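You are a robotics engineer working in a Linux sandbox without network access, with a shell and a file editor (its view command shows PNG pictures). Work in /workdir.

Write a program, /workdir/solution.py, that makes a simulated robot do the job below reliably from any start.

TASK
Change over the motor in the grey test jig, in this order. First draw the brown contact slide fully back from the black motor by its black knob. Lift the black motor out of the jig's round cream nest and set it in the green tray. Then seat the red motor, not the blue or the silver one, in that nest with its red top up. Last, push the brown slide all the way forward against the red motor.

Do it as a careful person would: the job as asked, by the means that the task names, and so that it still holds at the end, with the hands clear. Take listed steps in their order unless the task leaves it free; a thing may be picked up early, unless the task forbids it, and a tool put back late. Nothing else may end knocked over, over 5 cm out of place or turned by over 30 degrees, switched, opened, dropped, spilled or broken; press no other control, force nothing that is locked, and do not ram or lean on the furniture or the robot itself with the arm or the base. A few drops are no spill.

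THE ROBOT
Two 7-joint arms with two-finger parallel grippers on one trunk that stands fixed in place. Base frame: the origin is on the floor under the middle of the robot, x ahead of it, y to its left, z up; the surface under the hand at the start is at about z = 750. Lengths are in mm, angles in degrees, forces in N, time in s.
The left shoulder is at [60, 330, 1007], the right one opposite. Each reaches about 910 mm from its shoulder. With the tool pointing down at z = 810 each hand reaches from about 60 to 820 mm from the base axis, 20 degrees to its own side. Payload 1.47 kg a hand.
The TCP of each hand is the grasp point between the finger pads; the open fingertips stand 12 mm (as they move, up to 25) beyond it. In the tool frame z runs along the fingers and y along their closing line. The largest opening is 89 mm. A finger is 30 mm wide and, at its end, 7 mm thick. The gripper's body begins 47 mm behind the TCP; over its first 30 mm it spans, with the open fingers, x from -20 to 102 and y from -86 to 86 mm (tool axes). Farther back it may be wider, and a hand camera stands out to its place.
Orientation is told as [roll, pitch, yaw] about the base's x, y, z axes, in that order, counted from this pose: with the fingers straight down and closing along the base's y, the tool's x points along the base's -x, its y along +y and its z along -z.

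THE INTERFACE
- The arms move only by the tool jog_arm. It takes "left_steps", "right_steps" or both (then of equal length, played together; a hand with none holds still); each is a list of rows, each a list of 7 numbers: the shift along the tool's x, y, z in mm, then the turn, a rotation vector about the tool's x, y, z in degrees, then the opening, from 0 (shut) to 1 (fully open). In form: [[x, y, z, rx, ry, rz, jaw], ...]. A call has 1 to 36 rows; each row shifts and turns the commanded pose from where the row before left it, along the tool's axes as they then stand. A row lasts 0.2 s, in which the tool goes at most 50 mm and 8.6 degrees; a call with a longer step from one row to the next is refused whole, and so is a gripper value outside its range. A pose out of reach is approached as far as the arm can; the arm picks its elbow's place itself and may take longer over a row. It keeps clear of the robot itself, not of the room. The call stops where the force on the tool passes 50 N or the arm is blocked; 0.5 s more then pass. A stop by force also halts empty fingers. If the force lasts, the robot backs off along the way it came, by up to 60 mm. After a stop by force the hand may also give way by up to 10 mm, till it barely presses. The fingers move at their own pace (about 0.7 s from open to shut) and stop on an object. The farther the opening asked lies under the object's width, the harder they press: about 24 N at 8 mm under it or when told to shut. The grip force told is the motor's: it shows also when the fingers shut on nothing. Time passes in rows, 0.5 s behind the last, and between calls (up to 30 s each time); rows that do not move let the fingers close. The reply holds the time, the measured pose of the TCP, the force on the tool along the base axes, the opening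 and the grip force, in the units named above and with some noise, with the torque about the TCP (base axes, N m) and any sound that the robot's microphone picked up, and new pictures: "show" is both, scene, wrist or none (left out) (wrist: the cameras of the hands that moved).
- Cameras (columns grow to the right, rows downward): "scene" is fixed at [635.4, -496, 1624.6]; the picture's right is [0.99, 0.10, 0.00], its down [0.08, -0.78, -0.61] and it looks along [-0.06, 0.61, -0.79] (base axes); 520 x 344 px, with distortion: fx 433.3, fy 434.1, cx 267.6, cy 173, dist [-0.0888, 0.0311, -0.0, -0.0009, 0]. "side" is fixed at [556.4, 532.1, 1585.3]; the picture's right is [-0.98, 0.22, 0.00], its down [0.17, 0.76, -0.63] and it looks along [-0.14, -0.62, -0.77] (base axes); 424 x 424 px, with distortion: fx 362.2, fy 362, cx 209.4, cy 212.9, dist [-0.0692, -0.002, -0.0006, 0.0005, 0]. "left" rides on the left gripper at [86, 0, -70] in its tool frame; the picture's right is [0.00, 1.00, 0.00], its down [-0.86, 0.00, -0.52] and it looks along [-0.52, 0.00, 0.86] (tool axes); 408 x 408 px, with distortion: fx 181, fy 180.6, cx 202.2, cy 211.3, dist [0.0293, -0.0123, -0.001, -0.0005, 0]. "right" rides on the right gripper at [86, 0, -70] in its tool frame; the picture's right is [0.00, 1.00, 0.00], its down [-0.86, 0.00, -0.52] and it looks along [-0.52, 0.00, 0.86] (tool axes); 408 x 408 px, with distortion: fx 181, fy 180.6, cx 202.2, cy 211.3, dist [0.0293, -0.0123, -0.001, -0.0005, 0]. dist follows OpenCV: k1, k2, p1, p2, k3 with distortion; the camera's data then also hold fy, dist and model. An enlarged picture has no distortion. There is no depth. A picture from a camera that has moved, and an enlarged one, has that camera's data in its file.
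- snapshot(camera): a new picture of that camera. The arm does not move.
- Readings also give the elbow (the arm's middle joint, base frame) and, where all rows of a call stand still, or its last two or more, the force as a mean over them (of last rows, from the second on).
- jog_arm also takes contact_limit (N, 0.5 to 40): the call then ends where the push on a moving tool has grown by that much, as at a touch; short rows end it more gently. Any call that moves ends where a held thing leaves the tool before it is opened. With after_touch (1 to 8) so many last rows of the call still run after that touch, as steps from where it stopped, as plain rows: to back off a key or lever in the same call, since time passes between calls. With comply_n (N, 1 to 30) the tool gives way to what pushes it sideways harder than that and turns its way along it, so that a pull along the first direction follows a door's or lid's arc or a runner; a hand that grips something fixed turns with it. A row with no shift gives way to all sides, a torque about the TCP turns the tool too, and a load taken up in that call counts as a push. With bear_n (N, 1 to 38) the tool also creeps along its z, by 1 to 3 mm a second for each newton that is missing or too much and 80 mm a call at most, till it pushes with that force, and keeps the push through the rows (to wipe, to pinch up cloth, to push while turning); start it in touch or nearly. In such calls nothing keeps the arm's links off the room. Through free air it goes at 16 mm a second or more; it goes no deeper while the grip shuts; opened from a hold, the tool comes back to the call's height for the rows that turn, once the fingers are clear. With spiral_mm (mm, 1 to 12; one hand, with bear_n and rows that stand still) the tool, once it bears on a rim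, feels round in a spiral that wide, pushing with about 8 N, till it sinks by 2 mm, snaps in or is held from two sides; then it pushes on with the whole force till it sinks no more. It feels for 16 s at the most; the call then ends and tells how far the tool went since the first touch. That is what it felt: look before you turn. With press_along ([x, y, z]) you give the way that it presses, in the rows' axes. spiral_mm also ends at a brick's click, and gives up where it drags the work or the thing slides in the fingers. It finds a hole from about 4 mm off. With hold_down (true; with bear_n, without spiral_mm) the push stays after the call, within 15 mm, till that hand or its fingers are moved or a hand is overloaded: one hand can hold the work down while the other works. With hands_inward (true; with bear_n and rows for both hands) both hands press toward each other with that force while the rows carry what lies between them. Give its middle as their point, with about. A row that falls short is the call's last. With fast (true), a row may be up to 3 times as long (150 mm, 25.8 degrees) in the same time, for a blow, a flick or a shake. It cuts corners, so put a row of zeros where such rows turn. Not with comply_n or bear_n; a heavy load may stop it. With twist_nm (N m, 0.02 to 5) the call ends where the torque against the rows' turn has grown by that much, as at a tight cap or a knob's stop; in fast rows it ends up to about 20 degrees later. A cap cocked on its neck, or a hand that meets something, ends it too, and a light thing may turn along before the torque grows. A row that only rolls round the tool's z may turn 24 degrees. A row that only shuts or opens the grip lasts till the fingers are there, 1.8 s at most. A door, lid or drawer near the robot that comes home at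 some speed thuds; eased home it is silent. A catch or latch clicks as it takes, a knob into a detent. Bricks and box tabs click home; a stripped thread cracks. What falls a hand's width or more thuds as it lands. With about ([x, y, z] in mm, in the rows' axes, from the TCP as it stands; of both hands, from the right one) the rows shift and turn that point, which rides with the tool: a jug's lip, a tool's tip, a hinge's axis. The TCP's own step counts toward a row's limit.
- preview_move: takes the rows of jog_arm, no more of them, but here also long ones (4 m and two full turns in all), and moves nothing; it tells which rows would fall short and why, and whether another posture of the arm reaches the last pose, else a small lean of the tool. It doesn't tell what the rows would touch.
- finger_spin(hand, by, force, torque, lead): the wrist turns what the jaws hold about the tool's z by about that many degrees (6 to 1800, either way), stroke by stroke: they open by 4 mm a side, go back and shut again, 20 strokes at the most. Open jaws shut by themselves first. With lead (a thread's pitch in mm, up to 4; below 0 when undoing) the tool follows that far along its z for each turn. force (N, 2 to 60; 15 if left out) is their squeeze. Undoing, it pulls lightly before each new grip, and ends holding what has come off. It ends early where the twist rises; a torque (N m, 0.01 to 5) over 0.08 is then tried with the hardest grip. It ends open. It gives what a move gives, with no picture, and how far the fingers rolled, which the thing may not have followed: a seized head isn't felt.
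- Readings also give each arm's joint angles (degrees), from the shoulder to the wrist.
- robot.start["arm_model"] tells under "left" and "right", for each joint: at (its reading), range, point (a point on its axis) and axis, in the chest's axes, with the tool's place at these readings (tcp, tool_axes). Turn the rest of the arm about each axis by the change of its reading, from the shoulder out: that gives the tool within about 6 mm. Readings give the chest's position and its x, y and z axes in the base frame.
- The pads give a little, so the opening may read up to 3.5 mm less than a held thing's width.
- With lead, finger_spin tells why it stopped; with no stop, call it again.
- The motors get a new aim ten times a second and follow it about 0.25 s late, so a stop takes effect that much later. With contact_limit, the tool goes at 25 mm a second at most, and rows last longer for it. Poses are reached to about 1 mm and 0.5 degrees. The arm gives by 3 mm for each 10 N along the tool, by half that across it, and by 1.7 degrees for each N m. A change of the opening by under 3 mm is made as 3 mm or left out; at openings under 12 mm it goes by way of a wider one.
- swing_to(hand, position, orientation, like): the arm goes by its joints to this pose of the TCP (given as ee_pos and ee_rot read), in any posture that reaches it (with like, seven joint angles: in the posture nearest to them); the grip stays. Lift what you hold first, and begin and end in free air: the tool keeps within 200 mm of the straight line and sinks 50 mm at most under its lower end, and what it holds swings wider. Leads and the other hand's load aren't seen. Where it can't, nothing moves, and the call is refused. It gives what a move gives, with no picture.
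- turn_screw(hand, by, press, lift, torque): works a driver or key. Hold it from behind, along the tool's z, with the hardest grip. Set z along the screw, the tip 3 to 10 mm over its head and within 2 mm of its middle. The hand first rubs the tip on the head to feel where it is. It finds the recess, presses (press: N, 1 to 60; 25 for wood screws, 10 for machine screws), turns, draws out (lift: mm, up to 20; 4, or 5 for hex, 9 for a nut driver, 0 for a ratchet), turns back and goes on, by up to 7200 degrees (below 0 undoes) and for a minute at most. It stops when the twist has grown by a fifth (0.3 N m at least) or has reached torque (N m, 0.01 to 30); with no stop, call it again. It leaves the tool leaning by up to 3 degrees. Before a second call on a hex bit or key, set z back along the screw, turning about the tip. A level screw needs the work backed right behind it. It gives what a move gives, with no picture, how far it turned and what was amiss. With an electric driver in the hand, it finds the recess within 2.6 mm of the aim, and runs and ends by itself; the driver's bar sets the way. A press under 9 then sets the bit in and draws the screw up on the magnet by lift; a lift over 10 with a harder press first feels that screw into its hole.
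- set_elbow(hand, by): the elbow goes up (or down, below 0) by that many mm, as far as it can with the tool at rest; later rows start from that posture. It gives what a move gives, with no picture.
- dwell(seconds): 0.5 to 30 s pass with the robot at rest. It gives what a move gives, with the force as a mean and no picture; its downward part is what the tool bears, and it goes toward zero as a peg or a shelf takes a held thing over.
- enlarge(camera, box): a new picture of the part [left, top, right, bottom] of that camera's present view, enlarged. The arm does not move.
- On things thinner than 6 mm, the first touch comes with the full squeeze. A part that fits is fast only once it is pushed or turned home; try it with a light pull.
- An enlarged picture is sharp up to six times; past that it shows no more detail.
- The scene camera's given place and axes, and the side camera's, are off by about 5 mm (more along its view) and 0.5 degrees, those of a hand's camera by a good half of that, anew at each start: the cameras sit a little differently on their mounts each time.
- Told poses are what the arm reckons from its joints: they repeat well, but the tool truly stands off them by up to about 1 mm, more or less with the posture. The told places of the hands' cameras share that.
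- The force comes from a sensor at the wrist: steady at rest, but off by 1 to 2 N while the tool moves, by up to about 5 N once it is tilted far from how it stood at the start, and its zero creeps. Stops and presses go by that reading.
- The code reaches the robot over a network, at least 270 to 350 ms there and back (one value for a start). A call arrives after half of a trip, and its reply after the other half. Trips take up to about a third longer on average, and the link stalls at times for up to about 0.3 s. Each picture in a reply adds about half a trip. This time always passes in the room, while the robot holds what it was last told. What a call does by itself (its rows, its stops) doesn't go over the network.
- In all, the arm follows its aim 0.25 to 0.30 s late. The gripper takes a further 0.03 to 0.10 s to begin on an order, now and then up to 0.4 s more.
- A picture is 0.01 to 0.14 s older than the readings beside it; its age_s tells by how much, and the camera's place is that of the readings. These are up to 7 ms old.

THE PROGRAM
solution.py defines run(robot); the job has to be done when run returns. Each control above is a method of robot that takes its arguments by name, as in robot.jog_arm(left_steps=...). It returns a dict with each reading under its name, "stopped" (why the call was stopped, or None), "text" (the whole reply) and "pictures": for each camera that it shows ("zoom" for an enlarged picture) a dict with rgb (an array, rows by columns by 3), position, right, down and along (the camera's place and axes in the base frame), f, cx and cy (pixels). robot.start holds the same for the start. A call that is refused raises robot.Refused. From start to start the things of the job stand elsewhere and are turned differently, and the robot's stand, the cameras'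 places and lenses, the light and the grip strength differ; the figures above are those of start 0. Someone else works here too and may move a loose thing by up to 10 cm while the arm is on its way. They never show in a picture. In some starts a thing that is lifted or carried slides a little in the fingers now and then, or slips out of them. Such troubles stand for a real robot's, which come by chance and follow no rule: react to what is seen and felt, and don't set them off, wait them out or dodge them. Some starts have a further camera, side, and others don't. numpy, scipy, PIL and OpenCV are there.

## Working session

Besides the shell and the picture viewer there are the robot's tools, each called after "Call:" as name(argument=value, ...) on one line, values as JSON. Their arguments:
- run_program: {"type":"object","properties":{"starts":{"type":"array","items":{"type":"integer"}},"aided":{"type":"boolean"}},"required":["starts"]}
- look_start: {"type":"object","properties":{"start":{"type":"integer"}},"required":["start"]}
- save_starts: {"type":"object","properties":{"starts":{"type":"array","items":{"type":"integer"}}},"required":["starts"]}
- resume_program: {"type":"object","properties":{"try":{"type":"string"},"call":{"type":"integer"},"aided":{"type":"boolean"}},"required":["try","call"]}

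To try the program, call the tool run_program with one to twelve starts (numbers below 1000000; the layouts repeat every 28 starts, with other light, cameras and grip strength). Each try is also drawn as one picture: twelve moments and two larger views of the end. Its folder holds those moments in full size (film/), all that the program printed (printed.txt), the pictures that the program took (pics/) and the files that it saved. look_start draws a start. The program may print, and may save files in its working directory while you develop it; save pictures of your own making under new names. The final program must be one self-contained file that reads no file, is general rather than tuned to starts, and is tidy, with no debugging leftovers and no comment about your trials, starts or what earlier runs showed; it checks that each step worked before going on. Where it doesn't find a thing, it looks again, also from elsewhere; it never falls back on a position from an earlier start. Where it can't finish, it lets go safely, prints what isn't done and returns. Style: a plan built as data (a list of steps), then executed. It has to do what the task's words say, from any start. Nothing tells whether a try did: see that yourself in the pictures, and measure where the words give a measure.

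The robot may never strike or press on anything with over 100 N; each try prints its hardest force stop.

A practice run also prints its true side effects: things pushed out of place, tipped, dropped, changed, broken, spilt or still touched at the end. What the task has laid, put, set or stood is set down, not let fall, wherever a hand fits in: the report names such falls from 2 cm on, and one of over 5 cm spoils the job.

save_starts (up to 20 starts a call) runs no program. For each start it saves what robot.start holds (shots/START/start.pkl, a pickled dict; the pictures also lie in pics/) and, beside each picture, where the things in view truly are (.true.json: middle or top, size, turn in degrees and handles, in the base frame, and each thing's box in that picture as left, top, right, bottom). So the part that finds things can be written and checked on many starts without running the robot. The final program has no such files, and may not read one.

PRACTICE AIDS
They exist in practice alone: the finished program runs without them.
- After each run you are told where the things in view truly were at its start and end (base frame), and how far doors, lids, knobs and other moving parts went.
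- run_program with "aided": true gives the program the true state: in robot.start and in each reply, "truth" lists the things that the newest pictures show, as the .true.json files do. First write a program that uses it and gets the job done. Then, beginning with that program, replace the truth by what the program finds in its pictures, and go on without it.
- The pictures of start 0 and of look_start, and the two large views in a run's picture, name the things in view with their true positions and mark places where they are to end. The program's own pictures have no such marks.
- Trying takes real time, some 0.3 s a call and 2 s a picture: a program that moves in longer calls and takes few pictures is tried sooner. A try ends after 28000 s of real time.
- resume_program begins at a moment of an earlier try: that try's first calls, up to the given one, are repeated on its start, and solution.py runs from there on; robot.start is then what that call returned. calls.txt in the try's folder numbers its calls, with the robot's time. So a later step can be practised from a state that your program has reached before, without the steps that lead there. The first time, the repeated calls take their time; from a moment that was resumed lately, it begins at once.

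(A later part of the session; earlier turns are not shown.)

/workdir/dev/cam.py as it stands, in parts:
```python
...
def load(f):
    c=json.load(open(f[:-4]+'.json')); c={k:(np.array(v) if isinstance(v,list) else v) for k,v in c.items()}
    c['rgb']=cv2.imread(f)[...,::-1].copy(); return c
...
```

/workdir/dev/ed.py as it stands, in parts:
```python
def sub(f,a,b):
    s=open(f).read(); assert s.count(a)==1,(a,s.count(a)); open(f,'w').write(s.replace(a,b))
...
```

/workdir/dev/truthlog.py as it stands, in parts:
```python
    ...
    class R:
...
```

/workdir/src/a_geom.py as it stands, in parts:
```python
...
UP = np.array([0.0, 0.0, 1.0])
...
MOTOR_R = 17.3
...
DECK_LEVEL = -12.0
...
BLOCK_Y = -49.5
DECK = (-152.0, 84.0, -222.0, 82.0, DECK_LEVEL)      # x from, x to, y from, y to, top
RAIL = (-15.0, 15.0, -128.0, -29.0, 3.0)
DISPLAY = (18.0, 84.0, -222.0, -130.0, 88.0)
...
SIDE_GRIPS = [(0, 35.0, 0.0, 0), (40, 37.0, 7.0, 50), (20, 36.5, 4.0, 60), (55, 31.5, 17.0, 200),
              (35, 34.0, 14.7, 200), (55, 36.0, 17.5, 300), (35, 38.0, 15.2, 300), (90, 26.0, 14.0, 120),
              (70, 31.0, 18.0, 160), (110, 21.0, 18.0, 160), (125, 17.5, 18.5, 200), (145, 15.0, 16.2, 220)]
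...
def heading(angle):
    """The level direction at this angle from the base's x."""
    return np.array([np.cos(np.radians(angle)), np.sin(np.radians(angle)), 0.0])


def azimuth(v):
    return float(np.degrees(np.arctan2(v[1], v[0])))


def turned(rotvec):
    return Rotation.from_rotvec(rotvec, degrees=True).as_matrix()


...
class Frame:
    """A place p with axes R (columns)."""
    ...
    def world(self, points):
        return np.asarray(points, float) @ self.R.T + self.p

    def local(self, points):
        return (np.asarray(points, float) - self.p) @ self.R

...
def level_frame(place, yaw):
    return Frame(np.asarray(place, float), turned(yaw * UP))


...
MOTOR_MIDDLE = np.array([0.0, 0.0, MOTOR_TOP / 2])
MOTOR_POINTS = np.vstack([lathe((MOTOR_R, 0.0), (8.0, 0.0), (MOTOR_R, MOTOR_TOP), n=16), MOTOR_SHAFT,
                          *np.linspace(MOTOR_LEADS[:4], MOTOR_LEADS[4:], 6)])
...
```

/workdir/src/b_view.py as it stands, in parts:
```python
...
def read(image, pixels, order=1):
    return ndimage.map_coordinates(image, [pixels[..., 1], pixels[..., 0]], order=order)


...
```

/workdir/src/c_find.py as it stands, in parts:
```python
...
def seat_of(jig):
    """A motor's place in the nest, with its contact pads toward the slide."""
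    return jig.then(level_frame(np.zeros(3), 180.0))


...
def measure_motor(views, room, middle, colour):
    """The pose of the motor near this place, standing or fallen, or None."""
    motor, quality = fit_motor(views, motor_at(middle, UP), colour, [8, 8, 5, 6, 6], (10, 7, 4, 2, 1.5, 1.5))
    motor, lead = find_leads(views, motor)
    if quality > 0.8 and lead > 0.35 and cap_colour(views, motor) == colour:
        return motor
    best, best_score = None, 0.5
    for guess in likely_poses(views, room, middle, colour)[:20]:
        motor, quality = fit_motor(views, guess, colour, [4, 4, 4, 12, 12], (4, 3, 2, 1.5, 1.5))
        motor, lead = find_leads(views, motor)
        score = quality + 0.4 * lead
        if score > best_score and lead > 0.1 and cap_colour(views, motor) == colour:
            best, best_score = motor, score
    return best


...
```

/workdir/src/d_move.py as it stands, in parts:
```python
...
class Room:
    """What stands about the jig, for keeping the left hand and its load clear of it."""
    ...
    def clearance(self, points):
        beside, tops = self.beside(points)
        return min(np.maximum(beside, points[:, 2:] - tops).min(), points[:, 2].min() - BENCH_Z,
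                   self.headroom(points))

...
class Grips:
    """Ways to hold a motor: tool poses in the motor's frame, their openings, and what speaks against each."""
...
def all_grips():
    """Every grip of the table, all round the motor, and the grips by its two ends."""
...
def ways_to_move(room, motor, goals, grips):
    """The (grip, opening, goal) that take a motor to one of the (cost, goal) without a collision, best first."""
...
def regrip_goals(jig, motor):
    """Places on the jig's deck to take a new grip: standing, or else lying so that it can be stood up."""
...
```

```bash
cd /workdir && cat src/d_move.py
```

```text
# ---------------------------------------------------------------- moving

class Hand:
    """One arm with its gripper."""

    def __init__(self, robot, side):
        self.robot, self.side = robot, side
        self.opening = FULL_GAP
        self.guard = {}
        self.note(robot.start)

    def note(self, reply):
        turn = Rotation.from_euler("xyz", reply[f"{self.side}_ee_rot"], degrees=True)
        self.pose = Frame(np.array(reply[f"{self.side}_ee_pos"], float), turn.as_matrix() @ tool_axes(0.0))
        self.gap = reply[f"{self.side}_finger_gap"]

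    def rows(self, goals, step, turn):
        poses = [self.pose]
        for goal in goals:
            poses += between(poses[-1], goal, step, turn)
        steps = [before.inverse().then(after) for before, after in zip(poses, poses[1:])]
        return [np.r_[s.p, Rotation.from_matrix(s.R).as_rotvec(degrees=True), self.opening / FULL_GAP].tolist()
                for s in steps]

    def play(self, rows, **options):
        """Returns why the arm stopped early, or None."""
        for first in range(0, len(rows), 36):
            reply = self.robot.jog_arm(**{f"{self.side}_steps": rows[first:first + 36]}, **options)
            self.note(reply)
            if reply["stopped"]:
                return reply["stopped"]
        return None

    def move(self, *goals, step=35.0, turn=8.0):
        """Go through free air; a hand that has once met something there goes by touch from then on."""
        stopped = self.play(self.rows([*goals, goals[-1]], step, turn), **self.guard)
        if stopped and "force" in stopped:
            self.guard = {"contact_limit": 15.0}
        miss = self.pose.inverse().then(goals[-1])
        if stopped or np.linalg.norm(miss.p) > 10.0 or turn_between(self.pose.R, goals[-1].R) > 6.0:
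            raise Failed(f"the {self.side} hand's move ended early: {stopped or 'out of reach'}")

    def feel(self, goal, force, step=4.0):
        """Go slowly toward a pose, till the push has grown by this force; returns the way left."""
        self.play(self.rows([goal, goal], step, 2.0), contact_limit=force)
        return float(np.linalg.norm(goal.p - self.pose.p))

    def grip(self, opening):
        if opening != self.opening:
            self.opening = opening
            self.play(self.rows([self.pose], 1.0, 1.0))

    def can_reach(self, *goals):
        for coarse in (1.0, 2.0, 4.0):
            rows = self.rows(goals, 80.0 * coarse, 20.0 * coarse)
            if len(rows) <= 36:
                return "fall short" not in self.robot.preview_move(**{f"{self.side}_steps": rows})["text"]
        return False


class Room:
    """What stands about the jig, for keeping the left hand and its load clear of it."""

    def __init__(self, jig, drawn, motors):
        slide = (-16.0, 16.0, BLOCK_Y - 17.5 - drawn, BLOCK_Y + 17.5 - drawn, BLOCK_TOP)
        pins = (-6.0, 6.0, BLOCK_Y - drawn, -MOTOR_R - drawn, PINS[:, 2].max())
        posts = [DIAL, (0.0, 0.0, RING_R, RING_TOP), (0.0, KNOB_Y - drawn, KNOB_R, KNOB_TOP)]
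        posts += [(x, y, MOTOR_R + 4.0, z + 25.0) for x, y, z in map(jig.local, motors)]
        self.jig = jig
        self.blocks = np.array([(*box, 0.0) for box in (DECK, RAIL, DISPLAY, slide, pins, *LOW_STOCK)]
                               + [(x, x, y, y, top, radius) for x, y, radius, top in posts])

    def beside(self, points):
        """How far each point is beside each block, and the blocks' tops."""
        x, y, _ = self.jig.local(points).reshape(-1, 3).T[..., None]
        x0, x1, y0, y1, top, radius = self.blocks.T
        out = np.array([np.maximum(x0 - x, x - x1), np.maximum(y0 - y, y - y1)])
        return np.hypot(*np.maximum(out, 0.0)) + np.minimum(out.max(0), 0.0) - radius, top + self.jig.p[2]

    def level(self, points, margin=0.0):
        """The height of what is under each point, or within a margin of it."""
        beside, tops = self.beside(points)
        return np.where(beside < margin, tops, BENCH_Z).max(1).reshape(np.shape(points)[:-1])

    def headroom(self, points):
        """How far the points stay from the jig's cable and from the other things too tall to pass over."""
        local = self.jig.local(points)
        least = min(np.maximum(low - local, local - high).max(1).min() for low, high in KEEP_OUT)
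        for start, run in zip(CABLE, np.diff(CABLE, axis=0)):
            share = np.clip((local - start) @ run / (run @ run), 0.0, 1.0)
            least = min(least, np.linalg.norm(local - start - share[:, None] * run, axis=1).min() - CABLE_R)
        return least

    def clearance(self, points):
        beside, tops = self.beside(points)
        return min(np.maximum(beside, points[:, 2:] - tops).min(), points[:, 2].min() - BENCH_Z,
                   self.headroom(points))

    def raised(self, pose, points, margin):
        """The pose lifted till these points of the tool pass over everything, tray rims too."""
        points = pose.world(points)
        level = np.maximum(self.level(points, margin), BENCH_Z + TRAY_RIM)
        return pose.shifted(max((level + margin - points[:, 2]).max(), 0.0) * UP)

    def route(self, start, goal, points, margin):
        """Poses from over start to over goal, as low as the margin allows, or None."""
        aside = self.jig.R[:, 1]
        detours = [[], *([start.shifted(by * aside), goal.shifted(by * aside)] for by in (30.0, 80.0)),
                   [Frame(self.jig.world(SPARE_SPOT + 100.0 * UP), easy_axes(self.jig.p))]]
        at_ends = min(self.headroom(self.raised(end, points, margin).world(points)) for end in (start, goal))
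        allowed = min(margin / 2, max(at_ends, -6.0), self.headroom(start.world(points))) - 2.0
        for stops in detours:
            poses = [start]
            for stop in [*stops, goal]:
                poses += between(poses[-1], stop, 1.3 * margin, min(0.5 * margin, 7.0))
            heights = ndimage.maximum_filter1d([self.raised(pose, points, margin).p[2] for pose in poses], 3)
            poses = [pose.shifted((z - pose.p[2]) * UP) for pose, z in zip(poses, heights)]
            if min(self.headroom(pose.world(points)) for pose in poses) > allowed:
                return poses
        return None

    def viewpoints(self, point, distance):
        """Poses that aim the fingers at a point from about this distance: the widest clear roll of the hand."""
        def is_clear(pose):
            return strain(pose, point) < np.inf and self.clearance(pose.world(hand_points(FULL_GAP))) > VIEW_MARGIN

        runs = [[]]
        for back, aside in product((0.0, 25.0, 50.0, 100.0), (0.0, 30.0)):
            aim = point + aside * self.jig.R[:, 1]
            poses = [backed_off(Frame(aim, easy_axes(point) @ turned(roll * UP)), distance + back)
                     for roll in range(-90, 91, 15)]
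            runs += [list(run) for clear, run in groupby(poses, is_clear) if clear]
            if max(map(len, runs)) > len(poses) / 3:
                break
        return max(runs, key=len)


def easy_axes(place):
    """How the left hand best stands at a place: camera ahead, and leaning out the more the farther it is."""
    out = (place - SHOULDER) * [1, 1, 0]
    lean = np.clip((np.linalg.norm(out) - 500.0) / 5.0, 0.0, 42.0)
    return tool_axes(azimuth(out) + 180.0, lean_toward(azimuth(out), lean))


def strain(tools, place):
    """How far poses of the left hand are turned from the easy one at a place; infinite out of reach."""
    fingers = tools.R[..., 2]
    to_wrist = tools.p - WRIST_LENGTH * fingers - SHOULDER
    along = (to_wrist * fingers).sum(-1)
    across = np.linalg.norm(np.cross(to_wrist, fingers), axis=-1) - WRIST_OFFSET
    turn = turn_between(tools.R, easy_axes(place))
    return np.where((np.hypot(along, across) < ARM_LENGTH) & (fingers[..., 2] < -0.5) & (turn < 160.0),
                    turn, np.inf)


# ---------------------------------------------------------------- choosing a grip

@dataclass
class Grips:
    """Ways to hold a motor: tool poses in the motor's frame, their openings, and what speaks against each."""
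    tools: Frame
    openings: np.ndarray
    costs: np.ndarray

    def tool(self, index):
        return Frame(self.tools.p[index], self.tools.R[index])


def all_grips():
    """Every grip of the table, all round the motor, and the grips by its two ends."""
    kinds = [(Frame(np.array([-back, 0.0, height]), tool_axes(0.0, lean_toward(0.0, lean))), 2 * MOTOR_R, cost)
             for lean, height, back, cost in SIDE_GRIPS]
    kinds += [(Frame(np.array([-17.0, aside, SHAFT_TOP / 2]), tool_axes(90.0, lean_toward(0.0, 90.0))),
               SHAFT_TOP, END_GRIP_COST + abs(aside)) for aside in (0.0, -6.0, 6.0)]
    leads = np.vstack(np.linspace(MOTOR_LEADS[:4], MOTOR_LEADS[4:], 12))
    rows = []
    for (tool, width, cost), spin, flip in product(kinds, np.arange(0.0, 360.0, 7.5), (0.0, 180.0)):
        tool = level_frame(np.zeros(3), spin).then(tool).then(level_frame(np.zeros(3), flip))
        x, y, z = tool.local(leads).T
        on_leads = ((np.abs(x) < 16.0) & (np.abs(y) > width / 2 - 1.0) & (z < fingertip(width))).any()
        rows.append((tool.p, tool.R, width + 2 * FINGER_ROOM, cost + ON_LEADS_COST * on_leads))
    places, axes, openings, costs = map(np.array, zip(*rows))
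    return Grips(Frame(places, axes), openings, costs)


def backed_off(tool, by=APPROACH):
    return tool.shifted(-by * tool.R[:, 2])


def ways_to_move(room, motor, goals, grips):
    """The (grip, opening, goal) that take a motor to one of the (cost, goal) without a collision, best first."""
    def is_clear(at, index):
        tool, points = at.then(grips.tool(index)), hand_points(grips.openings[index])
        return all(room.clearance(backed_off(tool, by).world(points)) > 2.5 for by in (0.0, APPROACH))

    picks = strain(motor.then(grips.tools), motor.p)
    picks[[i for i in np.flatnonzero(picks < np.inf) if not is_clear(motor, i)]] = np.inf
    costs = np.array([cost + grips.costs + np.hypot(picks, strain(goal.then(grips.tools), goal.p))
                      for cost, goal in goals])
    for cell in np.argsort(costs, axis=None)[:(costs < np.inf).sum()]:
        goal, index = goals[cell // len(picks)][1], cell % len(picks)
        if is_clear(goal, index):
            yield grips.tool(index), grips.openings[index], goal


def inside_tray(tray, motor):
    """How far the motor and its leads stay inside the tray's rim."""
    return TRAY_HALF.min() - TRAY_WALL - np.abs(tray.local(motor.world(MOTOR_POINTS))[:, :2]).max()


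def tray_goals(tray):
    """Places for a motor to stand in the tray; the nearer the middle, the better."""
    goals = [(2.0 * np.linalg.norm(spot), tray.then(level_frame(spot + TRAY_FLOOR * UP, yaw)))
             for spot in plan_grid(0.0, 60.0, 15.0).reshape(-1, 3) for yaw in range(0, 360, 15)]
    return [(cost, goal) for cost, goal in goals if inside_tray(tray, goal) > 10.0]


def tilt_of(motor):
    return angle_between(motor.R[:, 2], UP)


def tipped_to(motor, tilt):
    """The motor tipped about its middle, till its axis is at this angle from upright."""
    return motor.turned_about(motor.world(MOTOR_MIDDLE), lean_toward(azimuth(motor.R[:, 2]), tilt_of(motor) - tilt))


def regrip_goals(jig, motor):
    """Places on the jig's deck to take a new grip: standing, or else lying so that it can be stood up."""
    spot = jig.world(SPARE_SPOT)
    goals = [(STAND_ON_DECK_COST, level_frame(spot, yaw)) for yaw in range(0, 360, 15)]
    axis = motor.R[:, 2]
    if axis[2] > 0.9:
        return goals if np.linalg.norm(motor.p - spot) > MOTOR_R else []
    for turn in range(-60, 61, 15):
        axes = turned((azimuth(SHOULDER - spot) + turn - azimuth(axis)) * UP) @ tipped_to(motor, 90.0).R
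        goals.append((LAY_ON_DECK_COST + abs(turn), Frame(spot + MOTOR_R * UP - axes @ MOTOR_MIDDLE, axes)))
    return goals
```

```bash
cd /workdir && cat src/e_job.py
```

```text
# ---------------------------------------------------------------- the job

class Job:
    """What the robot knows of the room, and the things that it can do there."""

    def __init__(self, robot):
        self.robot = robot
        self.left, self.right = Hand(robot, "left"), Hand(robot, "right")
        self.lens = robot.start["pictures"]["left"]
        self.camera = Camera(self.lens, self.left.pose)
        self.grips = all_grips()
        self.jig = None
        self.drawn = 0.0
        self.tray = None
        self.motors = {}       # the middle of each motor where it was last seen, by colour
        self.in_vain = []      # the (pick, place) poses of moves that did not work

    def room(self, without=None):
        return Room(self.jig, self.drawn, [at for colour, at in self.motors.items() if colour != without])

    # ------------------------------------------------------------ looking

    def snapshot(self):
        return View(self.robot.snapshot(camera="left")["pictures"]["left"], self.camera, self.left.gap)

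    def zoom(self, point, radius):
        """An enlarged picture of what lies within a radius of a point."""
        x, y, depth = self.left.pose.then(self.camera.on_tool).local(point)
        middle = np.array([self.lens["cx"], self.lens["cy"]])
        box = middle + self.lens["f"] / depth * np.array([[x - radius, y - radius], [x + radius, y + radius]])
        box = np.clip(box, 0, len(self.lens["rgb"]) - 1).astype(int).ravel().tolist()
        return View(self.robot.enlarge(camera="left", box=box)["pictures"]["zoom"], self.camera, self.left.gap)

    def travel(self, goal, opening=FULL_GAP, without=None):
        """Take the empty left hand to a pose, well clear of everything, and open it that far."""
        self.left.grip(min(opening, self.left.opening))
        route = self.room(without).route(self.left.pose, goal, hand_points(self.left.opening), TRAVEL_MARGIN)
        if route is None:
            raise Failed("the left hand has no clear way")
        self.left.move(*route, goal)
        self.left.grip(opening)

    def look_round(self, point, distance, count, radius=None):
        """Up to three pictures of a point from different sides; enlarged to a radius about it, if one is given."""
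        poses, views = self.room().viewpoints(point, distance), []
        if not poses:
            return views
        if turn_between(self.left.pose.R, poses[0].R) > turn_between(self.left.pose.R, poses[-1].R):
            poses.reverse()
        for share in VIEW_SHARES[count]:
            self.travel(poses[round(share * (len(poses) - 1))])
            views.append(self.zoom(point, radius) if radius else self.snapshot())
        return views

    def find_jig(self):
        self.right.move(RIGHT_REST)
        for place in SURVEY_PLACES:
            self.left.move(Frame(np.array(place), tool_axes(0.0)))
            for rough in spot_jig(self.snapshot()):
                views = []
                for offset, yaw, lean in JIG_VIEWS:
                    self.left.move(Frame(rough.p + offset, tool_axes(yaw, lean_toward(yaw + 180.0, lean))))
                    views.append(self.zoom(rough.world([0.0, KNOB_Y / 2, BLOCK_TOP]), 70.0))
                jig, quality = fit_jig(views, rough)
                if quality > 0.65:
                    self.jig = jig
                    self.motors = {"black": jig.world(MOTOR_MIDDLE)}
                    return
                self.camera.error = np.zeros(6)
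        raise Failed("the jig is not to be seen")

    def find_tray(self):
        targets = [self.jig.world(place) for place in TRAY_SEARCH]
        for target in ([self.tray.p] if self.tray else []) + targets:
            for view in self.look_round(target, 170.0, 1):
                tray = measure_tray(view)
                if tray:
                    self.tray = tray
                    return tray
        raise Failed("the green tray is not to be seen")

    def motor_candidates(self, colour):
        """Where the motor may be: where it was, then whatever looks like it there and farther afield."""
        last = [self.motors[colour]] if colour in self.motors else []
        yield from last
        for target in last + [self.jig.world(place) for place in MOTOR_SEARCH]:
            views = self.look_round(target, 150.0, 2)
            if views:
                self.motors.update(spot_spare_motors(views, self.room(), target))
                yield from islice(spot_motors(views, self.room(colour), target, colour), 3)

    def find_motor(self, colour):
        for middle in self.motor_candidates(colour):
            views = self.look_round(middle, 75.0, 3, radius=70.0)
            motor = measure_motor(views, self.room(colour), middle, colour) if views else None
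            if motor:
                self.motors[colour] = motor.world(MOTOR_MIDDLE)
                return motor
        raise Failed(f"the {colour} motor is not to be seen")

    # ------------------------------------------------------------ the slide

    def move_slide(self, drawn):
        """With the right hand, take the slide by its knob to one of its stops."""
        def at_knob(back):
            return self.jig.then(Frame(np.array([0.0, KNOB_Y - back, KNOB_TOP + 4.0]), tool_axes(-15.0)))

        self.travel(LEFT_REST)
        hand = self.right
        hand.opening = 40.0
        try:
            hand.move(backed_off(at_knob(self.drawn), 120.0))
            hand.move(backed_off(at_knob(self.drawn), 30.0))
            if hand.feel(at_knob(self.drawn), 8.0) > 5.0:
                raise Failed("the fingers met something over the knob")
            hand.grip(5.0)
            if abs(hand.gap - 2 * KNOB_R) > 5.0:
                raise Failed("the fingers missed the knob")
            overrun = 8.0
            for force in SLIDE_FORCES:
                if hand.feel(at_knob(drawn + (overrun if drawn else -overrun)), force, step=2.0) < overrun + 1.0:
                    break
        finally:
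            hand.grip(36.0)
            hand.move(backed_off(hand.pose, 120.0), RIGHT_REST, step=25.0)

    def check_slide(self, drawn):
        middle = self.jig.world([0.0, BLOCK_Y - drawn / 2, BLOCK_TOP])
        views = self.look_round(middle, 90.0, 2, radius=85.0)
        found, quality = fit_slide(views, self.jig) if views else (None, 0.0)
        if quality < 0.6:
            raise Failed("the slide is not to be seen")
        self.drawn = float(np.clip(found, 0.0, SLIDE_TRAVEL))
        if abs(self.drawn - drawn) > 1.5:
            raise Failed(f"the slide is {abs(self.drawn - drawn):.0f} mm from its stop")

    # ------------------------------------------------------------ the motors

    def choose_way(self, colour, motor, goals, grips):
        """The best way to move a motor that the arm confirms and that has not failed before."""
        ways = ways_to_move(self.room(colour), motor, goals, grips)
        fresh = (way for way in ways if not any(
            alike(motor.then(way[0]), pick) and alike(way[2].then(way[0]), place) for pick, place in self.in_vain))
        for grip, opening, goal in islice(fresh, 25):
            pick, place = motor.then(grip), goal.then(grip)
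            if self.left.can_reach(backed_off(pick), pick, place.shifted(30.0 * UP), place.shifted(-5.0 * UP),
                                   backed_off(place)):
                return grip, opening, goal
            self.in_vain.append((pick, place))
        raise Failed(f"the hand cannot get at the {colour} motor and its place")

    def pick_up(self, colour, motor, grip, opening):
        """Returns the motor's place in the tool frame."""
        self.travel(backed_off(motor.then(grip)), opening, without=colour)
        view = self.zoom(motor.world(MOTOR_MIDDLE), 60.0)
        now, quality = fit_motor([view], motor, colour, [3, 3, 1, 1, 1], (6, 3, 1.5))
        if quality < 0.5 or np.linalg.norm(now.p - motor.p) > 4.0:
            raise Failed(f"the {colour} motor is no longer where it was")
        if self.left.feel(motor.then(grip), 6.0) > 5.0:
            self.left.move(backed_off(self.left.pose), step=10.0)
            raise Failed(f"the fingers met something beside the {colour} motor")
        self.left.grip(SQUEEZE)
        if not self.holds_motor():
            raise Failed(f"the fingers missed the {colour} motor")
        held = self.left.pose.inverse().then(motor)
        return Frame(np.array([held.p[0], grip.inverse().p[1], held.p[2]]), grip.R.T)

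    def holds_motor(self):
        return self.left.opening == SQUEEZE and self.left.gap > 2 * MOTOR_R - 6.0

    def carry(self, colour, held, goal):
        """Take the motor in the hand to just over its goal, low over what lies between."""
        points = np.vstack([hand_points(2 * MOTOR_R), held.world(MOTOR_POINTS)])
        route = self.room(colour).route(self.left.pose, goal.then(held.inverse()), points, CARRY_MARGIN)
        if route is None:
            raise Failed(f"there is no clear way for the {colour} motor")
        try:
            self.left.move(route[0], step=5.0)
            self.left.move(*route[1:], step=15.0, turn=6.0)
        finally:
            self.note_motor_below(colour, self.left.pose.then(held))
        if not self.holds_motor():
            raise Failed(f"the {colour} motor slipped out of the fingers")

    def note_motor_below(self, colour, motor):
        middle = motor.world(MOTOR_MIDDLE)
        self.motors[colour] = np.r_[middle[:2], self.room(colour).level(middle) + MOTOR_R]

    def lower(self, place, probes):
        """Lower the held motor till it touches; while that is on a rim, lift it and try just beside."""
        across, heights = place.R[:, 1], []
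        for x, y in probes:
            aim = place.shifted(x * np.cross(across, UP) + y * across)
            if heights:
                self.left.move(self.left.pose.shifted((RING_TOP + 2.0) * UP), step=4.0)
            self.left.move(aim.shifted((self.left.pose.p[2] - aim.p[2]) * UP), step=4.0, turn=3.0)
            self.left.feel(aim.shifted(-10.0 * UP), 4.0, step=2.0)
            heights.append(self.left.pose.p[2] - place.p[2])
            if heights[-1] < max(0.5 * RING_TOP, max(heights) - 0.7 * RING_TOP):
                return

    def let_go(self, opening):
        self.left.grip(opening)
        self.left.move(backed_off(self.left.pose), step=10.0)

    def move_motor(self, colour, motor, goals, new_goals=None):
        """Move a motor to one of the goals, or else to where it can be gripped anew; True for a goal.

        new_goals(goal) is asked just before it is set down, and tells others if that one no longer serves.
        """
        if tilt_of(motor) < 5.0:
            motor = tipped_to(motor, 0.0)
        grip, opening, goal = self.choose_way(colour, motor, goals + regrip_goals(self.jig, motor), self.grips)
        final = any(goal is wanted for _, wanted in goals)
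        self.in_vain.append((motor.then(grip), goal.then(grip)))
        held = self.pick_up(colour, motor, grip, opening)
        if final:
            self.in_vain.pop()
        self.carry(colour, held, goal)
        others = new_goals(goal) if final and new_goals else None
        if others:
            same_grip = Grips(Frame(grip.p[None], grip.R[None]), np.array([opening]), np.zeros(1))
            goal = self.choose_way(colour, self.left.pose.then(held), others, same_grip)[2]
            self.carry(colour, held, goal)
        in_nest = np.linalg.norm(goal.p - self.jig.p) < NEST_R
        self.lower(goal.then(held.inverse()), NEST_PROBES if in_nest else [(0, 0)])
        self.motors[colour] = goal.world(MOTOR_MIDDLE)
        self.let_go(opening)
        return final

    def tray_goals_if_moved(self, goal):
        tray = measure_tray(self.snapshot())
        if tray is None or inside_tray(tray, goal) > 3.0:
            return None
        self.tray = tray
        return tray_goals(tray)

    def put_in_tray(self, colour):
        for _ in range(GRIPS_IN_A_ROW):
            goals = tray_goals(self.find_tray())
            if self.move_motor(colour, self.find_motor(colour), goals, self.tray_goals_if_moved):
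                return

    def check_in_tray(self, colour):
        motor = self.find_motor(colour)
        if inside_tray(self.find_tray(), motor) < -2.0:
            raise Failed(f"the {colour} motor is not inside the green tray")
        ways_to_right_it = ways_to_move(self.room(colour), motor, regrip_goals(self.jig, motor), self.grips)
        if tilt_of(motor) > 12.0 and any(ways_to_right_it):
            raise Failed(f"the {colour} motor does not stand upright in the green tray")

    def seat_in_nest(self, colour):
        goals = [(20.0 * abs(yaw), seat_of(self.jig).then(level_frame(np.zeros(3), yaw))) for yaw in (0, -10, 10)]
        for _ in range(GRIPS_IN_A_ROW):
            if self.move_motor(colour, self.find_motor(colour), goals):
                return

    def check_in_nest(self, colour):
        motor = seat_of(self.jig).inverse().then(self.find_motor(colour))
        *aside, rise = motor.world(MOTOR_MIDDLE) - MOTOR_MIDDLE
        if rise > 0.9 or np.hypot(*aside) > 5.0 or tilt_of(motor) > 8.5:
            raise Failed(f"the {colour} motor does not sit in the nest")
        if abs(azimuth(motor.R[:, 0])) > 25.0:
            raise Failed(f"the {colour} motor's contacts do not face the slide")

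    def make_safe(self):
        """Set down whatever the left hand still grips, right where it is."""
        if self.holds_motor():
            self.left.feel(self.left.pose.shifted(-120.0 * UP), 4.0)
        if self.left.opening == SQUEEZE:
            self.let_go(SHAFT_TOP + 2 * FINGER_ROOM)

    def clear_hands(self):
        self.travel(LEFT_REST)
        self.right.move(RIGHT_REST)


@dataclass
class Step:
    """One step of the job; act and check raise Failed where it did not work."""
    name: str
    act: Callable
    check: Callable = None
    arguments: tuple = ()
    tries: int = 3


PLAN = [
    Step("find the jig", Job.find_jig),
    Step("draw the slide back", Job.move_slide, Job.check_slide, (SLIDE_TRAVEL,)),
    Step("set the black motor in the green tray", Job.put_in_tray, Job.check_in_tray, ("black",), tries=8),
    Step("seat the red motor in the nest", Job.seat_in_nest, Job.check_in_nest, ("red",), tries=8),
    Step("push the slide forward", Job.move_slide, Job.check_slide, (0.0,)),
    Step("take the hands clear", Job.clear_hands),
]


def attempt(job, action, *arguments):
    """Run one action; tells whether it worked."""
    try:
        action(job, *arguments)
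    except (Failed, job.robot.Refused) as trouble:
        print(f"  {trouble}")
        return False
    return True


def carry_out(job, step):
    for _ in range(step.tries):
        if all(attempt(job, action, *step.arguments) for action in (step.act, step.check) if action):
            return True
        attempt(job, Job.make_safe)
    return step.check is not None and attempt(job, step.check, *step.arguments)


def run(robot):
    job = Job(robot)
    for index, step in enumerate(PLAN):
        if not carry_out(job, step):
            if job.jig:
                attempt(job, Job.clear_hands)
            print("Not done: " + "; ".join(left.name for left in PLAN[index:]))
            return
        print(f"Done: {step.name}")
```

```bash
cd /workdir && cat dev/ed.py build.sh && cat dev/dry.py && cat dev/h2.py && ls dev runs 2>/dev/null | head -100; ls
```

```text
def sub(f,a,b):
    s=open(f).read(); assert s.count(a)==1,(a,s.count(a)); open(f,'w').write(s.replace(a,b))
def between_(f,a,b,new):
    s=open(f).read(); i=s.index(a); j=s.index(b,i); open(f,'w').write(s[:i]+new+s[j:])
A,B,C,D,E=['/workdir/src/%s.py'%n for n in ('a_geom','b_view','c_find','d_move','e_job')]
#!/bin/bash
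cd /workdir; (for f in src/a_geom.py src/b_view.py src/c_find.py src/d_move.py; do cat $f; echo; done; cat src/e_job.py "$@") > solution.py
exec(open('/workdir/dev/base.py').read())
from multiprocessing import Pool
G=all_grips()
class FH:
    def __init__(s): s.pose=LEFT_REST; s.opening=s.gap=FULL_GAP; s.least=999; s.n=0; s.reach=0
    def move(s,*goals,step=35.,turn=8.):
        for g in goals:
            for p in between(s.pose,g,step,turn):
                s.n+=1; s.least=min(s.least,s.job.room().headroom(p.world(hand_points(FULL_GAP if s.opening>60 else 50.)))+CABLE_R-5)
                if strain(p,p.p)==np.inf: s.reach+=1
            s.pose=g
    def feel(s,g,*a,**k): s.move(g if s.opening!=SQUEEZE else g.shifted(10*UP),step=10.); return 0
    def grip(s,o): s.opening=o; s.gap=max(o,35)
    def can_reach(s,*g): return True
def one(a):
    k,seed=a; rng=np.random.default_rng(seed)
    T=truths(k); n=np.array([t for t in T if 'nest' in t['name']][0]['top']); tr=[t for t in T if t['name']=='tested motor tray'][0]
    j=Job.__new__(Job); j.left=FH(); j.left.job=j; j.grips=G; j.jig=level_frame(n,0); j.drawn=36; j.in_vain=[]; j.motors={'black':n+15*UP,'blue':n+[-43,222,-28],'silver':n+[-41,159,-28]}
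    tp=np.array(tr['top'])-[0,0,4]
    if seed:
        for _ in range(99):
            q=tp+heading(rng.uniform(0,360))*rng.uniform(40,100)
            if q[0]-n[0]>200 and q[1]-n[1]>-60 and q[1]-n[1]<190: tp=q; break
    tray=level_frame(tp,tr['yaw']); out=[]
    def shot(pt=None,r=None):
        if pt is not None: out.append('%.0f'%azimuth((easy_axes(pt).T@j.left.pose.R)[:,0]))
        return 1
    j.zoom=j.snapshot=shot; globals()['fit_motor']=lambda v,m,*a:(m,1.)
    t0=time.time()
    try:
        out.append('T%d'%len(j.look_round(j.jig.world(TRAY_SEARCH[0]),170.,1)))
        j.look_round(n+15*UP,75.,3,70.)
        out.append(str(j.move_motor('black',seat_of(j.jig),tray_goals(tray)))+str(tray.local(j.motors['black'])[:2].round())+desc(j.left.pose).split(']')[1])
        j.look_round(j.motors['black'],75.,3,70.); out.append('T%d'%len(j.look_round(tray.p,170.,1)))
        j.look_round(j.jig.world(MOTOR_SEARCH[0]),150.,2); m=level_frame(n+[-130,163,-43],174); j.look_round(m.world(MOTOR_MIDDLE),75.,3,70.)
        out.append(str(j.move_motor('red',m,[(0,seat_of(j.jig))]))); j.travel(LEFT_REST)
    except Failed as e: out.append('FAILED '+str(e))
    return '%d %s %s | cable %.0f rows %d reach %d %.0fs'%(k,(tp-n)[:2].round(),' '.join(out),j.left.least,j.left.n,j.left.reach,time.time()-t0)
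if __name__=='__main__':
    with Pool(2) as p: print('\n'.join(p.map(one,[(k,int(sys.argv[1])*(k+1)) for k in range(28)])).replace('-90 0 90','A').replace('90 0 -90','A').replace('-90 -0 90','A').replace('90 -0 -90','A'))

# ---- practice harness: lets go of the motor on purpose, to exercise the recovery
_left={'black':3,'red':3}; _rng=None
_carry=Job.carry
def _bad_carry(s,colour,held,goal):
    final=np.linalg.norm((goal.p-s.jig.world(SPARE_SPOT))[:2])>50
    now=s.left.pose.then(held)
    if not(final and _left[colour]>0 and now.R[2,2]>.9): return _carry(s,colour,held,goal)
    _left[colour]-=1; room=s.room(colour); pts=np.vstack([hand_points(2*MOTOR_R),held.world(MOTOR_POINTS)])
    mode=_rng.choice(['tilt','tilt','edge','edge','any'])
    for i in range(3000):
        end=s.jig.local(s.tray.p) if colour=='black' else np.array([-130,163,0.])
        f=_rng.uniform(0,1); p=end*f+_rng.normal(0,15,3)
        if mode=='edge': p[0 if colour=='black' else 1]=_rng.uniform(86,96); p[1 if colour=='black' else 0]=_rng.uniform(-15,50)*(1 if colour=='black' else -2)
        p=s.jig.world(p); p[2]=760
        m=level_frame(p,azimuth(now.R[:,0])+_rng.uniform(-100,100)*(1 if mode=='tilt' else .3))
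        if mode=='tilt': m=m.turned_about(p,lean_toward(_rng.uniform(0,360),_rng.uniform(55,75)))
        t=room.raised(m.then(held.inverse()),pts,10)
        if strain(t,t.p)<120 and t.then(held).p[2]-room.level(p,20)<45 and room.headroom(t.world(pts))>10 and s.left.can_reach(t): break
    else: return _carry(s,colour,held,goal)
    _carry(s,colour,held,t.then(held)); _p('PRACTICE DROP',mode,colour,s.jig.local(s.left.pose.then(held).p))
    s.left.grip(70.); s.left.move(s.left.pose.shifted(40*UP)); s.left.grip(SQUEEZE)
    raise Failed('practice drop '+mode)
Job.carry=_bad_carry
for st in PLAN: st.tries+=3
dev:
base.py
cam.py
dry.py
e1.py
e2.py
e3.py
ed.py
ev.py
h1.py
h2.py
h3.py
lib.py
m.png
m2.png
mont.py
p1.py
p10.py
p11.py
p12.py
p13.py
p14.py
p15.py
p16.py
p17.py
p18.py
p2.py
p3.py
p4.py
p5.py
p6.py
p7.py
p8.py
p9.py
src_v1
summ.py
summ2.py
t1.py
t2.py
tr.py
trace.py
truthlog.py
v1.py

runs:
003_start4
004_start0
005_start9
006_start0
006_start1
006_start2
006_start3
006_start4
006_start5
007_start10
007_start17
007_start9
008_start100
008_start101
008_start102
008_start103
008_start104
008_start105
008_start106
008_start107
009_start105
010_start200
010_start201
010_start202
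010_start203
011_start201
011_start202
011_start300
011_start301
011_start302
011_start303
012_start202
012_start203
012_start310
012_start319
build.sh
dev
pics
runs
shots
solution.py
src
start0
trace.txt
```

```bash
cd /workdir && cat > /tmp/e1.py <<'EOF'
exec(open('dev/ed.py').read())
sub(C,"best, best_score = None, 0.5","best, best_score = None, 0.72")
sub(A,"DECK = (-152.0, 84.0, -222.0, 82.0, DECK_LEVEL)      # x from, x to, y from, y to, top\n",
 "DECK = (-155.0, 85.0, -230.0, 90.0, DECK_LEVEL)      # x from, x to, y from, y to, top\n")
EOF
python /tmp/e1.py && cat dev/base.py dev/p11.py && python - <<'EOF'
import json,glob
f=sorted(glob.glob('/workdir/shots/0/pics/*scene*.true.json'))[0]
for t in json.load(open(f)) if isinstance(json.load(open(f)),list) else json.load(open(f))['things']:
    print({k:v for k,v in t.items() if k not in('box',)})
EOF
```

```text
import pickle,glob,time,json,sys
for f in 'a_geom b_view c_find d_move e_job'.split(): exec(compile(open(f'/workdir/src/{f}.py').read(),f,'exec'))
exec('\n'.join(open('/workdir/dev/p1.py').read().split("if __name__")[0].split('\n')[2:]))
np.set_printoptions(precision=1,suppress=True,linewidth=200)
def wrap(a): return (a+180)%360-180
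def truths(k):
    out=[]
    for f in glob.glob(f'/workdir/shots/{k}/pics/*.true.json'):
        T=json.load(open(f)); out+=T['things'] if isinstance(T,dict) else T
    return out
def desc(t):
    y,l=yaw_and_lean(t.R); return '%s yaw %.0f lean %.0f>%.0f'%(t.p,y,np.linalg.norm(l),azimuth(t.R[:,2]))
def loadk(f):
    d=pickle.load(open(f,'rb')); cam=Camera.__new__(Camera); cam.on_tool=Frame(*d['on_tool'][1:]); cam.error=d['error']; cam.gains=np.ones(3,np.float32)
    def un(x):
        if isinstance(x,tuple) and isinstance(x[0],str) and x[0]=='F': return Frame(*x[1:])
        if isinstance(x,tuple) and isinstance(x[0],str) and x[0]=='Room':
            r=Room.__new__(Room); r.jig=Frame(x[1],x[2]); r.blocks=x[3]; return r
        return x
    return [View(p,cam,g) for p,g in zip(d['pics'],d['gaps'])],[un(a) for a in d['args']],d['truth']
def mot(m): return 'None' if m is None else '%s tilt %.1f>%.0f lead %.0f'%(m.world(MOTOR_MIDDLE),angle_between(m.R[:,2],UP),azimuth(m.R[:,2]),azimuth(m.R[:,0]))

import re,os
def loadm(f):
    V,a,T=loadk(f)
    if len(a)==2:
        J=np.array(re.search(r'fit_jig .*-> \(<\[(.*?)\]',open(os.path.dirname(f)+'/trace.txt').read())[1].split(),float); a=[Room(level_frame(J,0),36,[]),*a]
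    return V,a,T
exec(open('/workdir/dev/base.py').read())
from multiprocessing import Pool
G=all_grips()
def one(i):
    rng=np.random.default_rng(i); n=np.array([rng.choice([515,565,615]),rng.choice([-80,-30,20]),797.]); J=level_frame(n,0)
    room=Room(J,36,[n+[-41,159,-28],n+[-43,222,-28]])
    sp=J.world(SPARE_SPOT); ax=unit(heading(azimuth(SHOULDER-sp)+rng.normal(0,5))+rng.normal(0,.04)*UP); roll=rng.uniform(-120,120)
    x=turned(ax*roll)@unit(UP-ax*ax[2]); R=np.c_[x,np.cross(ax,x),ax]; m=Frame(sp+MOTOR_R*UP+rng.normal(0,[5,5,.8])-R@MOTOR_MIDDLE,R)
    w=next(ways_to_move(room,m,[(0,seat_of(J))]+regrip_goals(J,m),G),None)
    if w is None: return n,roll,'none'
    k=np.flatnonzero(np.abs(G.tools.p-w[0].p).sum(1)<1e-9)[0]
    return n,roll,('stand' if w[2].R[2,2]>.9 else 'lay'),G.costs[k]
with Pool() as p: R=p.map(one,range(60))
from collections import Counter
print(Counter(r[2:] for r in R)); print([r for r in R if r[2]!='stand'])
{'name': 'run test jig contact slide', 'centre': [515.0, -80.0, 815.0], 'handles': [[515.0, -82.0, 839.0]], 'moves': 'slides', 'axis': [0.0, 1.0, 0.0], 'now': 36.0, 'shut_open': [0.0, 36.0]}
{'name': 'nutless brushless motor', 'centre': [496.0, -30.0, 802.0], 'size': [35.0, 72.0, 9.0], 'yaw': -90.0, 'tilt': 0, 'foot_top_z': [797.0, 806.0]}
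{'name': 'tested motor tray', 'top': [755.0, -6.0, 754.0], 'size': [186.0, 176.0], 'yaw': -79.0}
{'name': 'nutless brushless motor', 'centre': [366.0, 135.0, 758.0], 'size': [35.0, 72.0, 9.0], 'yaw': -96.0, 'tilt': 0, 'foot_top_z': [754.0, 763.0]}
{'name': 'run test jig nest', 'top': [515.0, -30.0, 797.0], 'size': [40.0, 40.0], 'yaw': -90.0}
{'name': 'run test jig throttle dial', 'centre': [410.0, -190.0, 798.0], 'handles': [[410.0, -190.0, 801.0]], 'moves': 'turns', 'axis': [0.0, 0.0, -1.0], 'pivot': [410.0, -190.0, 785.0], 'now': 0.0, 'shut_open': [0.0, 150.0]}
{'name': 'motor rotor', 'centre': [474.0, 129.0, 774.0], 'moves': 'turns', 'axis': [0.0, 0.0, 1.0], 'pivot': [474.0, 129.0, 774.0], 'now': 0.0, 'shut_open': [0.0, 360.0]}
{'name': 'motor rotor', 'centre': [385.0, 133.0, 774.0], 'moves': 'turns', 'axis': [0.0, 0.0, 1.0], 'pivot': [385.0, 133.0, 774.0], 'now': 0.0, 'shut_open': [0.0, 360.0]}
{'name': 'motor rotor', 'centre': [472.0, 192.0, 774.0], 'moves': 'turns', 'axis': [0.0, 0.0, 1.0], 'pivot': [472.0, 192.0, 774.0], 'now': 0.0, 'shut_open': [0.0, 360.0]}
{'name': 'nutless brushless motor', 'centre': [455.0, 127.0, 758.0], 'size': [35.0, 72.0, 9.0], 'yaw': -85.0, 'tilt': 0, 'foot_top_z': [754.0, 763.0]}
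{'name': 'motor rotor', 'centre': [515.0, -30.0, 817.0], 'moves': 'turns', 'axis': [0.0, 0.0, 1.0], 'pivot': [515.0, -30.0, 817.0], 'now': 0.0, 'shut_open': [0.0, 360.0]}
{'name': 'nutless brushless motor', 'centre': [453.0, 192.0, 758.0], 'size': [35.0, 72.0, 9.0], 'yaw': -91.0, 'tilt': 0, 'foot_top_z': [754.0, 763.0]}
{'name': 'untested motor tray', 'centre': [410.0, 162.0, 757.0], 'size': [136.0, 188.0, 14.0], 'yaw': -90.0, 'tilt': 0, 'foot_top_z': [750.0, 764.0]}
{'name': 'spare test lead', 'centre': [717.0, -260.0, 1117.0], 'size': [14.0, 14.0, 230.0], 'yaw': -90.0, 'tilt': 0, 'foot_top_z': [1002.0, 1232.0]}
{'name': 'spare test lead', 'centre': [717.0, -290.0, 1107.0], 'size': [14.0, 14.0, 250.0], 'yaw': -90.0, 'tilt': 0, 'foot_top_z': [982.0, 1232.0]}
{'name': 'spare test lead', 'centre': [717.0, -320.0, 1097.0], 'size': [14.0, 14.0, 270.0], 'yaw': -90.0, 'tilt': 0, 'foot_top_z': [962.0, 1232.0]}
```

```bash
cd /workdir && cat > dev/p19.py <<'EOF'
exec(open('/workdir/dev/base.py').read())
from multiprocessing import Pool
from collections import Counter
mode=sys.argv[1]
if 'a' in mode: SIDE_GRIPS+= [(90,33.,14.,330),(70,37.,18.,360)]
G=all_grips()
if 'n' in mode:
    G=Grips(Frame(np.r_[G.tools.p,G.tools.p],np.r_[G.tools.R,G.tools.R]),np.r_[G.openings,G.openings-8],np.r_[G.costs,G.costs+150])
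def one(i):
    rng=np.random.default_rng(i); n=np.array([rng.choice([515,565,615]),rng.choice([-80,-30,20]),797.]); J=level_frame(n,0)
    room=Room(J,36,[n+[-41,159,-28],n+[-43,222,-28]])
    side=i%2; stand=rng.random()<.25
    for _ in range(999):
        p=J.world([rng.uniform(100,150),rng.uniform(-20,60),-47] if side else [rng.uniform(-140,-50),rng.uniform(105,150),-44])
        if stand: m=level_frame(p,rng.uniform(0,360))
        else:
            ax=heading(rng.uniform(0,360)); roll=rng.uniform(-110,110)
            x=turned(ax*roll)@UP; R=np.c_[x,np.cross(ax,x),ax]; m=Frame(p+MOTOR_R*UP-R@MOTOR_MIDDLE,R)
        if room.clearance(m.world(MOTOR_POINTS)+UP)>0: break
    t=time.time()
    w=next(ways_to_move(room,m,[(0,seat_of(J))][side:]+regrip_goals(J,m),G),None)
    t=time.time()-t
    if w is None: return side,stand,'none',n[0],J.local(m.world(MOTOR_MIDDLE)),azimuth(m.R[:,2]),t
    return side,stand,('stand' if w[2].R[2,2]>.9 else 'lay'),n[0],0,0,t
with Pool(4) as p: R=p.map(one,range(120))
print(mode,sorted(Counter(r[:3] for r in R).items()),'t',np.mean([r[-1] for r in R]))
for r in R:
    if r[2]=='none': print('  ',r[0],r[1],r[3],r[4],'%.0f'%r[5])
EOF
nproc; for m in - a an; do OMP_NUM_THREADS=1 timeout 500 python dev/p19.py $m; done
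```

```text
2
- [((0, False, 'lay'), 14), ((0, False, 'none'), 15), ((0, False, 'stand'), 18), ((0, True, 'stand'), 13), ((1, False, 'lay'), 25), ((1, False, 'none'), 11), ((1, False, 'stand'), 10), ((1, True, 'none'), 1), ((1, True, 'stand'), 13)] t 1.5574201107025147
   1 False 565.0 [107.2  55.9 -29.7] 112
   0 False 615.0 [-67.8 112.9 -26.7] -46
   1 False 615.0 [117.2 -16.4 -29.7] -154
   0 False 565.0 [-88.3 127.8 -26.7] -157
   0 False 565.0 [-59.6 123.2 -26.7] -114
   0 False 565.0 [-97.2 120.2 -26.7] -143
   1 False 615.0 [116.6  54.6 -29.7] 38
   1 False 615.0 [110.9  -1.6 -29.7] 177
   0 False 565.0 [-118.1  114.4  -26.7] -56
   1 False 615.0 [121.3  36.5 -29.7] 39
   0 False 565.0 [-69.7 118.  -26.7] -110
   0 False 565.0 [-134.1  119.3  -26.7] -51
   1 True 615.0 [104.4  53.  -32. ] 0
   0 False 565.0 [-79.4 133.2 -26.7] -9
   1 False 515.0 [112.2   6.8 -29.7] 115
   0 False 565.0 [-81.6 117.7 -26.7] 102
   1 False 615.0 [111.6  33.1 -29.7] 64
   0 False 565.0 [-93.3 123.8 -26.7] -109
   1 False 615.0 [123.   14.8 -29.7] -121
   1 False 565.0 [111.3  10.5 -29.7] 148
   1 False 615.0 [125.6  57.8 -29.7] -139
   0 False 615.0 [-51.7 117.8 -26.7] -133
   0 False 565.0 [-65.9 118.4 -26.7] -113
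   0 False 615.0 [-73.8 123.6 -26.7] -128
   0 False 565.0 [-75.9 127.6 -26.7] 86
   0 False 515.0 [-65.6 116.8 -26.7] 113
   1 False 565.0 [106.8  50.5 -29.7] 71
a [((0, False, 'lay'), 14), ((0, False, 'none'), 15), ((0, False, 'stand'), 18), ((0, True, 'stand'), 13), ((1, False, 'lay'), 25), ((1, False, 'none'), 11), ((1, False, 'stand'), 10), ((1, True, 'none'), 1), ((1, True, 'stand'), 13)] t 1.3604926784833273
   1 False 565.0 [107.2  55.9 -29.7] 112
   0 False 615.0 [-67.8 112.9 -26.7] -46
   1 False 615.0 [117.2 -16.4 -29.7] -154
   0 False 565.0 [-88.3 127.8 -26.7] -157
   0 False 565.0 [-59.6 123.2 -26.7] -114
   0 False 565.0 [-97.2 120.2 -26.7] -143
   1 False 615.0 [116.6  54.6 -29.7] 38
   1 False 615.0 [110.9  -1.6 -29.7] 177
   0 False 565.0 [-118.1  114.4  -26.7] -56
   1 False 615.0 [121.3  36.5 -29.7] 39
   0 False 565.0 [-69.7 118.  -26.7] -110
   0 False 565.0 [-134.1  119.3  -26.7] -51
   1 True 615.0 [104.4  53.  -32. ] 0
   0 False 565.0 [-79.4 133.2 -26.7] -9
   1 False 515.0 [112.2   6.8 -29.7] 115
   0 False 565.0 [-81.6 117.7 -26.7] 102
   1 False 615.0 [111.6  33.1 -29.7] 64
   0 False 565.0 [-93.3 123.8 -26.7] -109
   1 False 615.0 [123.   14.8 -29.7] -121
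   1 False 565.0 [111.3  10.5 -29.7] 148
   1 False 615.0 [125.6  57.8 -29.7] -139
   0 False 615.0 [-51.7 117.8 -26.7] -133
   0 False 565.0 [-65.9 118.4 -26.7] -113
   0 False 615.0 [-73.8 123.6 -26.7] -128
   0 False 565.0 [-75.9 127.6 -26.7] 86
   0 False 515.0 [-65.6 116.8 -26.7] 113
   1 False 565.0 [106.8  50.5 -29.7] 71
an [((0, False, 'lay'), 12), ((0, False, 'none'), 14), ((0, False, 'stand'), 21), ((0, True, 'stand'), 13), ((1, False, 'lay'), 28), ((1, False, 'none'), 7), ((1, False, 'stand'), 11), ((1, True, 'none'), 1), ((1, True, 'stand'), 13)] t 2.0035474876562755
   1 False 565.0 [107.2  55.9 -29.7] 112
   0 False 615.0 [-67.8 112.9 -26.7] -46
   1 False 615.0 [117.2 -16.4 -29.7] -154
   0 False 565.0 [-59.6 123.2 -26.7] -114
   0 False 565.0 [-97.2 120.2 -26.7] -143
   1 False 615.0 [116.6  54.6 -29.7] 38
   1 False 615.0 [110.9  -1.6 -29.7] 177
   0 False 565.0 [-118.1  114.4  -26.7] -56
   0 False 565.0 [-69.7 118.  -26.7] -110
   0 False 565.0 [-134.1  119.3  -26.7] -51
   1 True 615.0 [104.4  53.  -32. ] 0
   0 False 565.0 [-79.4 133.2 -26.7] -9
   0 False 565.0 [-81.6 117.7 -26.7] 102
   1 False 615.0 [111.6  33.1 -29.7] 64
   0 False 565.0 [-93.3 123.8 -26.7] -109
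   1 False 565.0 [111.3  10.5 -29.7] 148
   1 False 615.0 [125.6  57.8 -29.7] -139
   0 False 615.0 [-51.7 117.8 -26.7] -133
   0 False 565.0 [-65.9 118.4 -26.7] -113
   0 False 615.0 [-73.8 123.6 -26.7] -128
   0 False 565.0 [-75.9 127.6 -26.7] 86
   0 False 515.0 [-65.6 116.8 -26.7] 113
```

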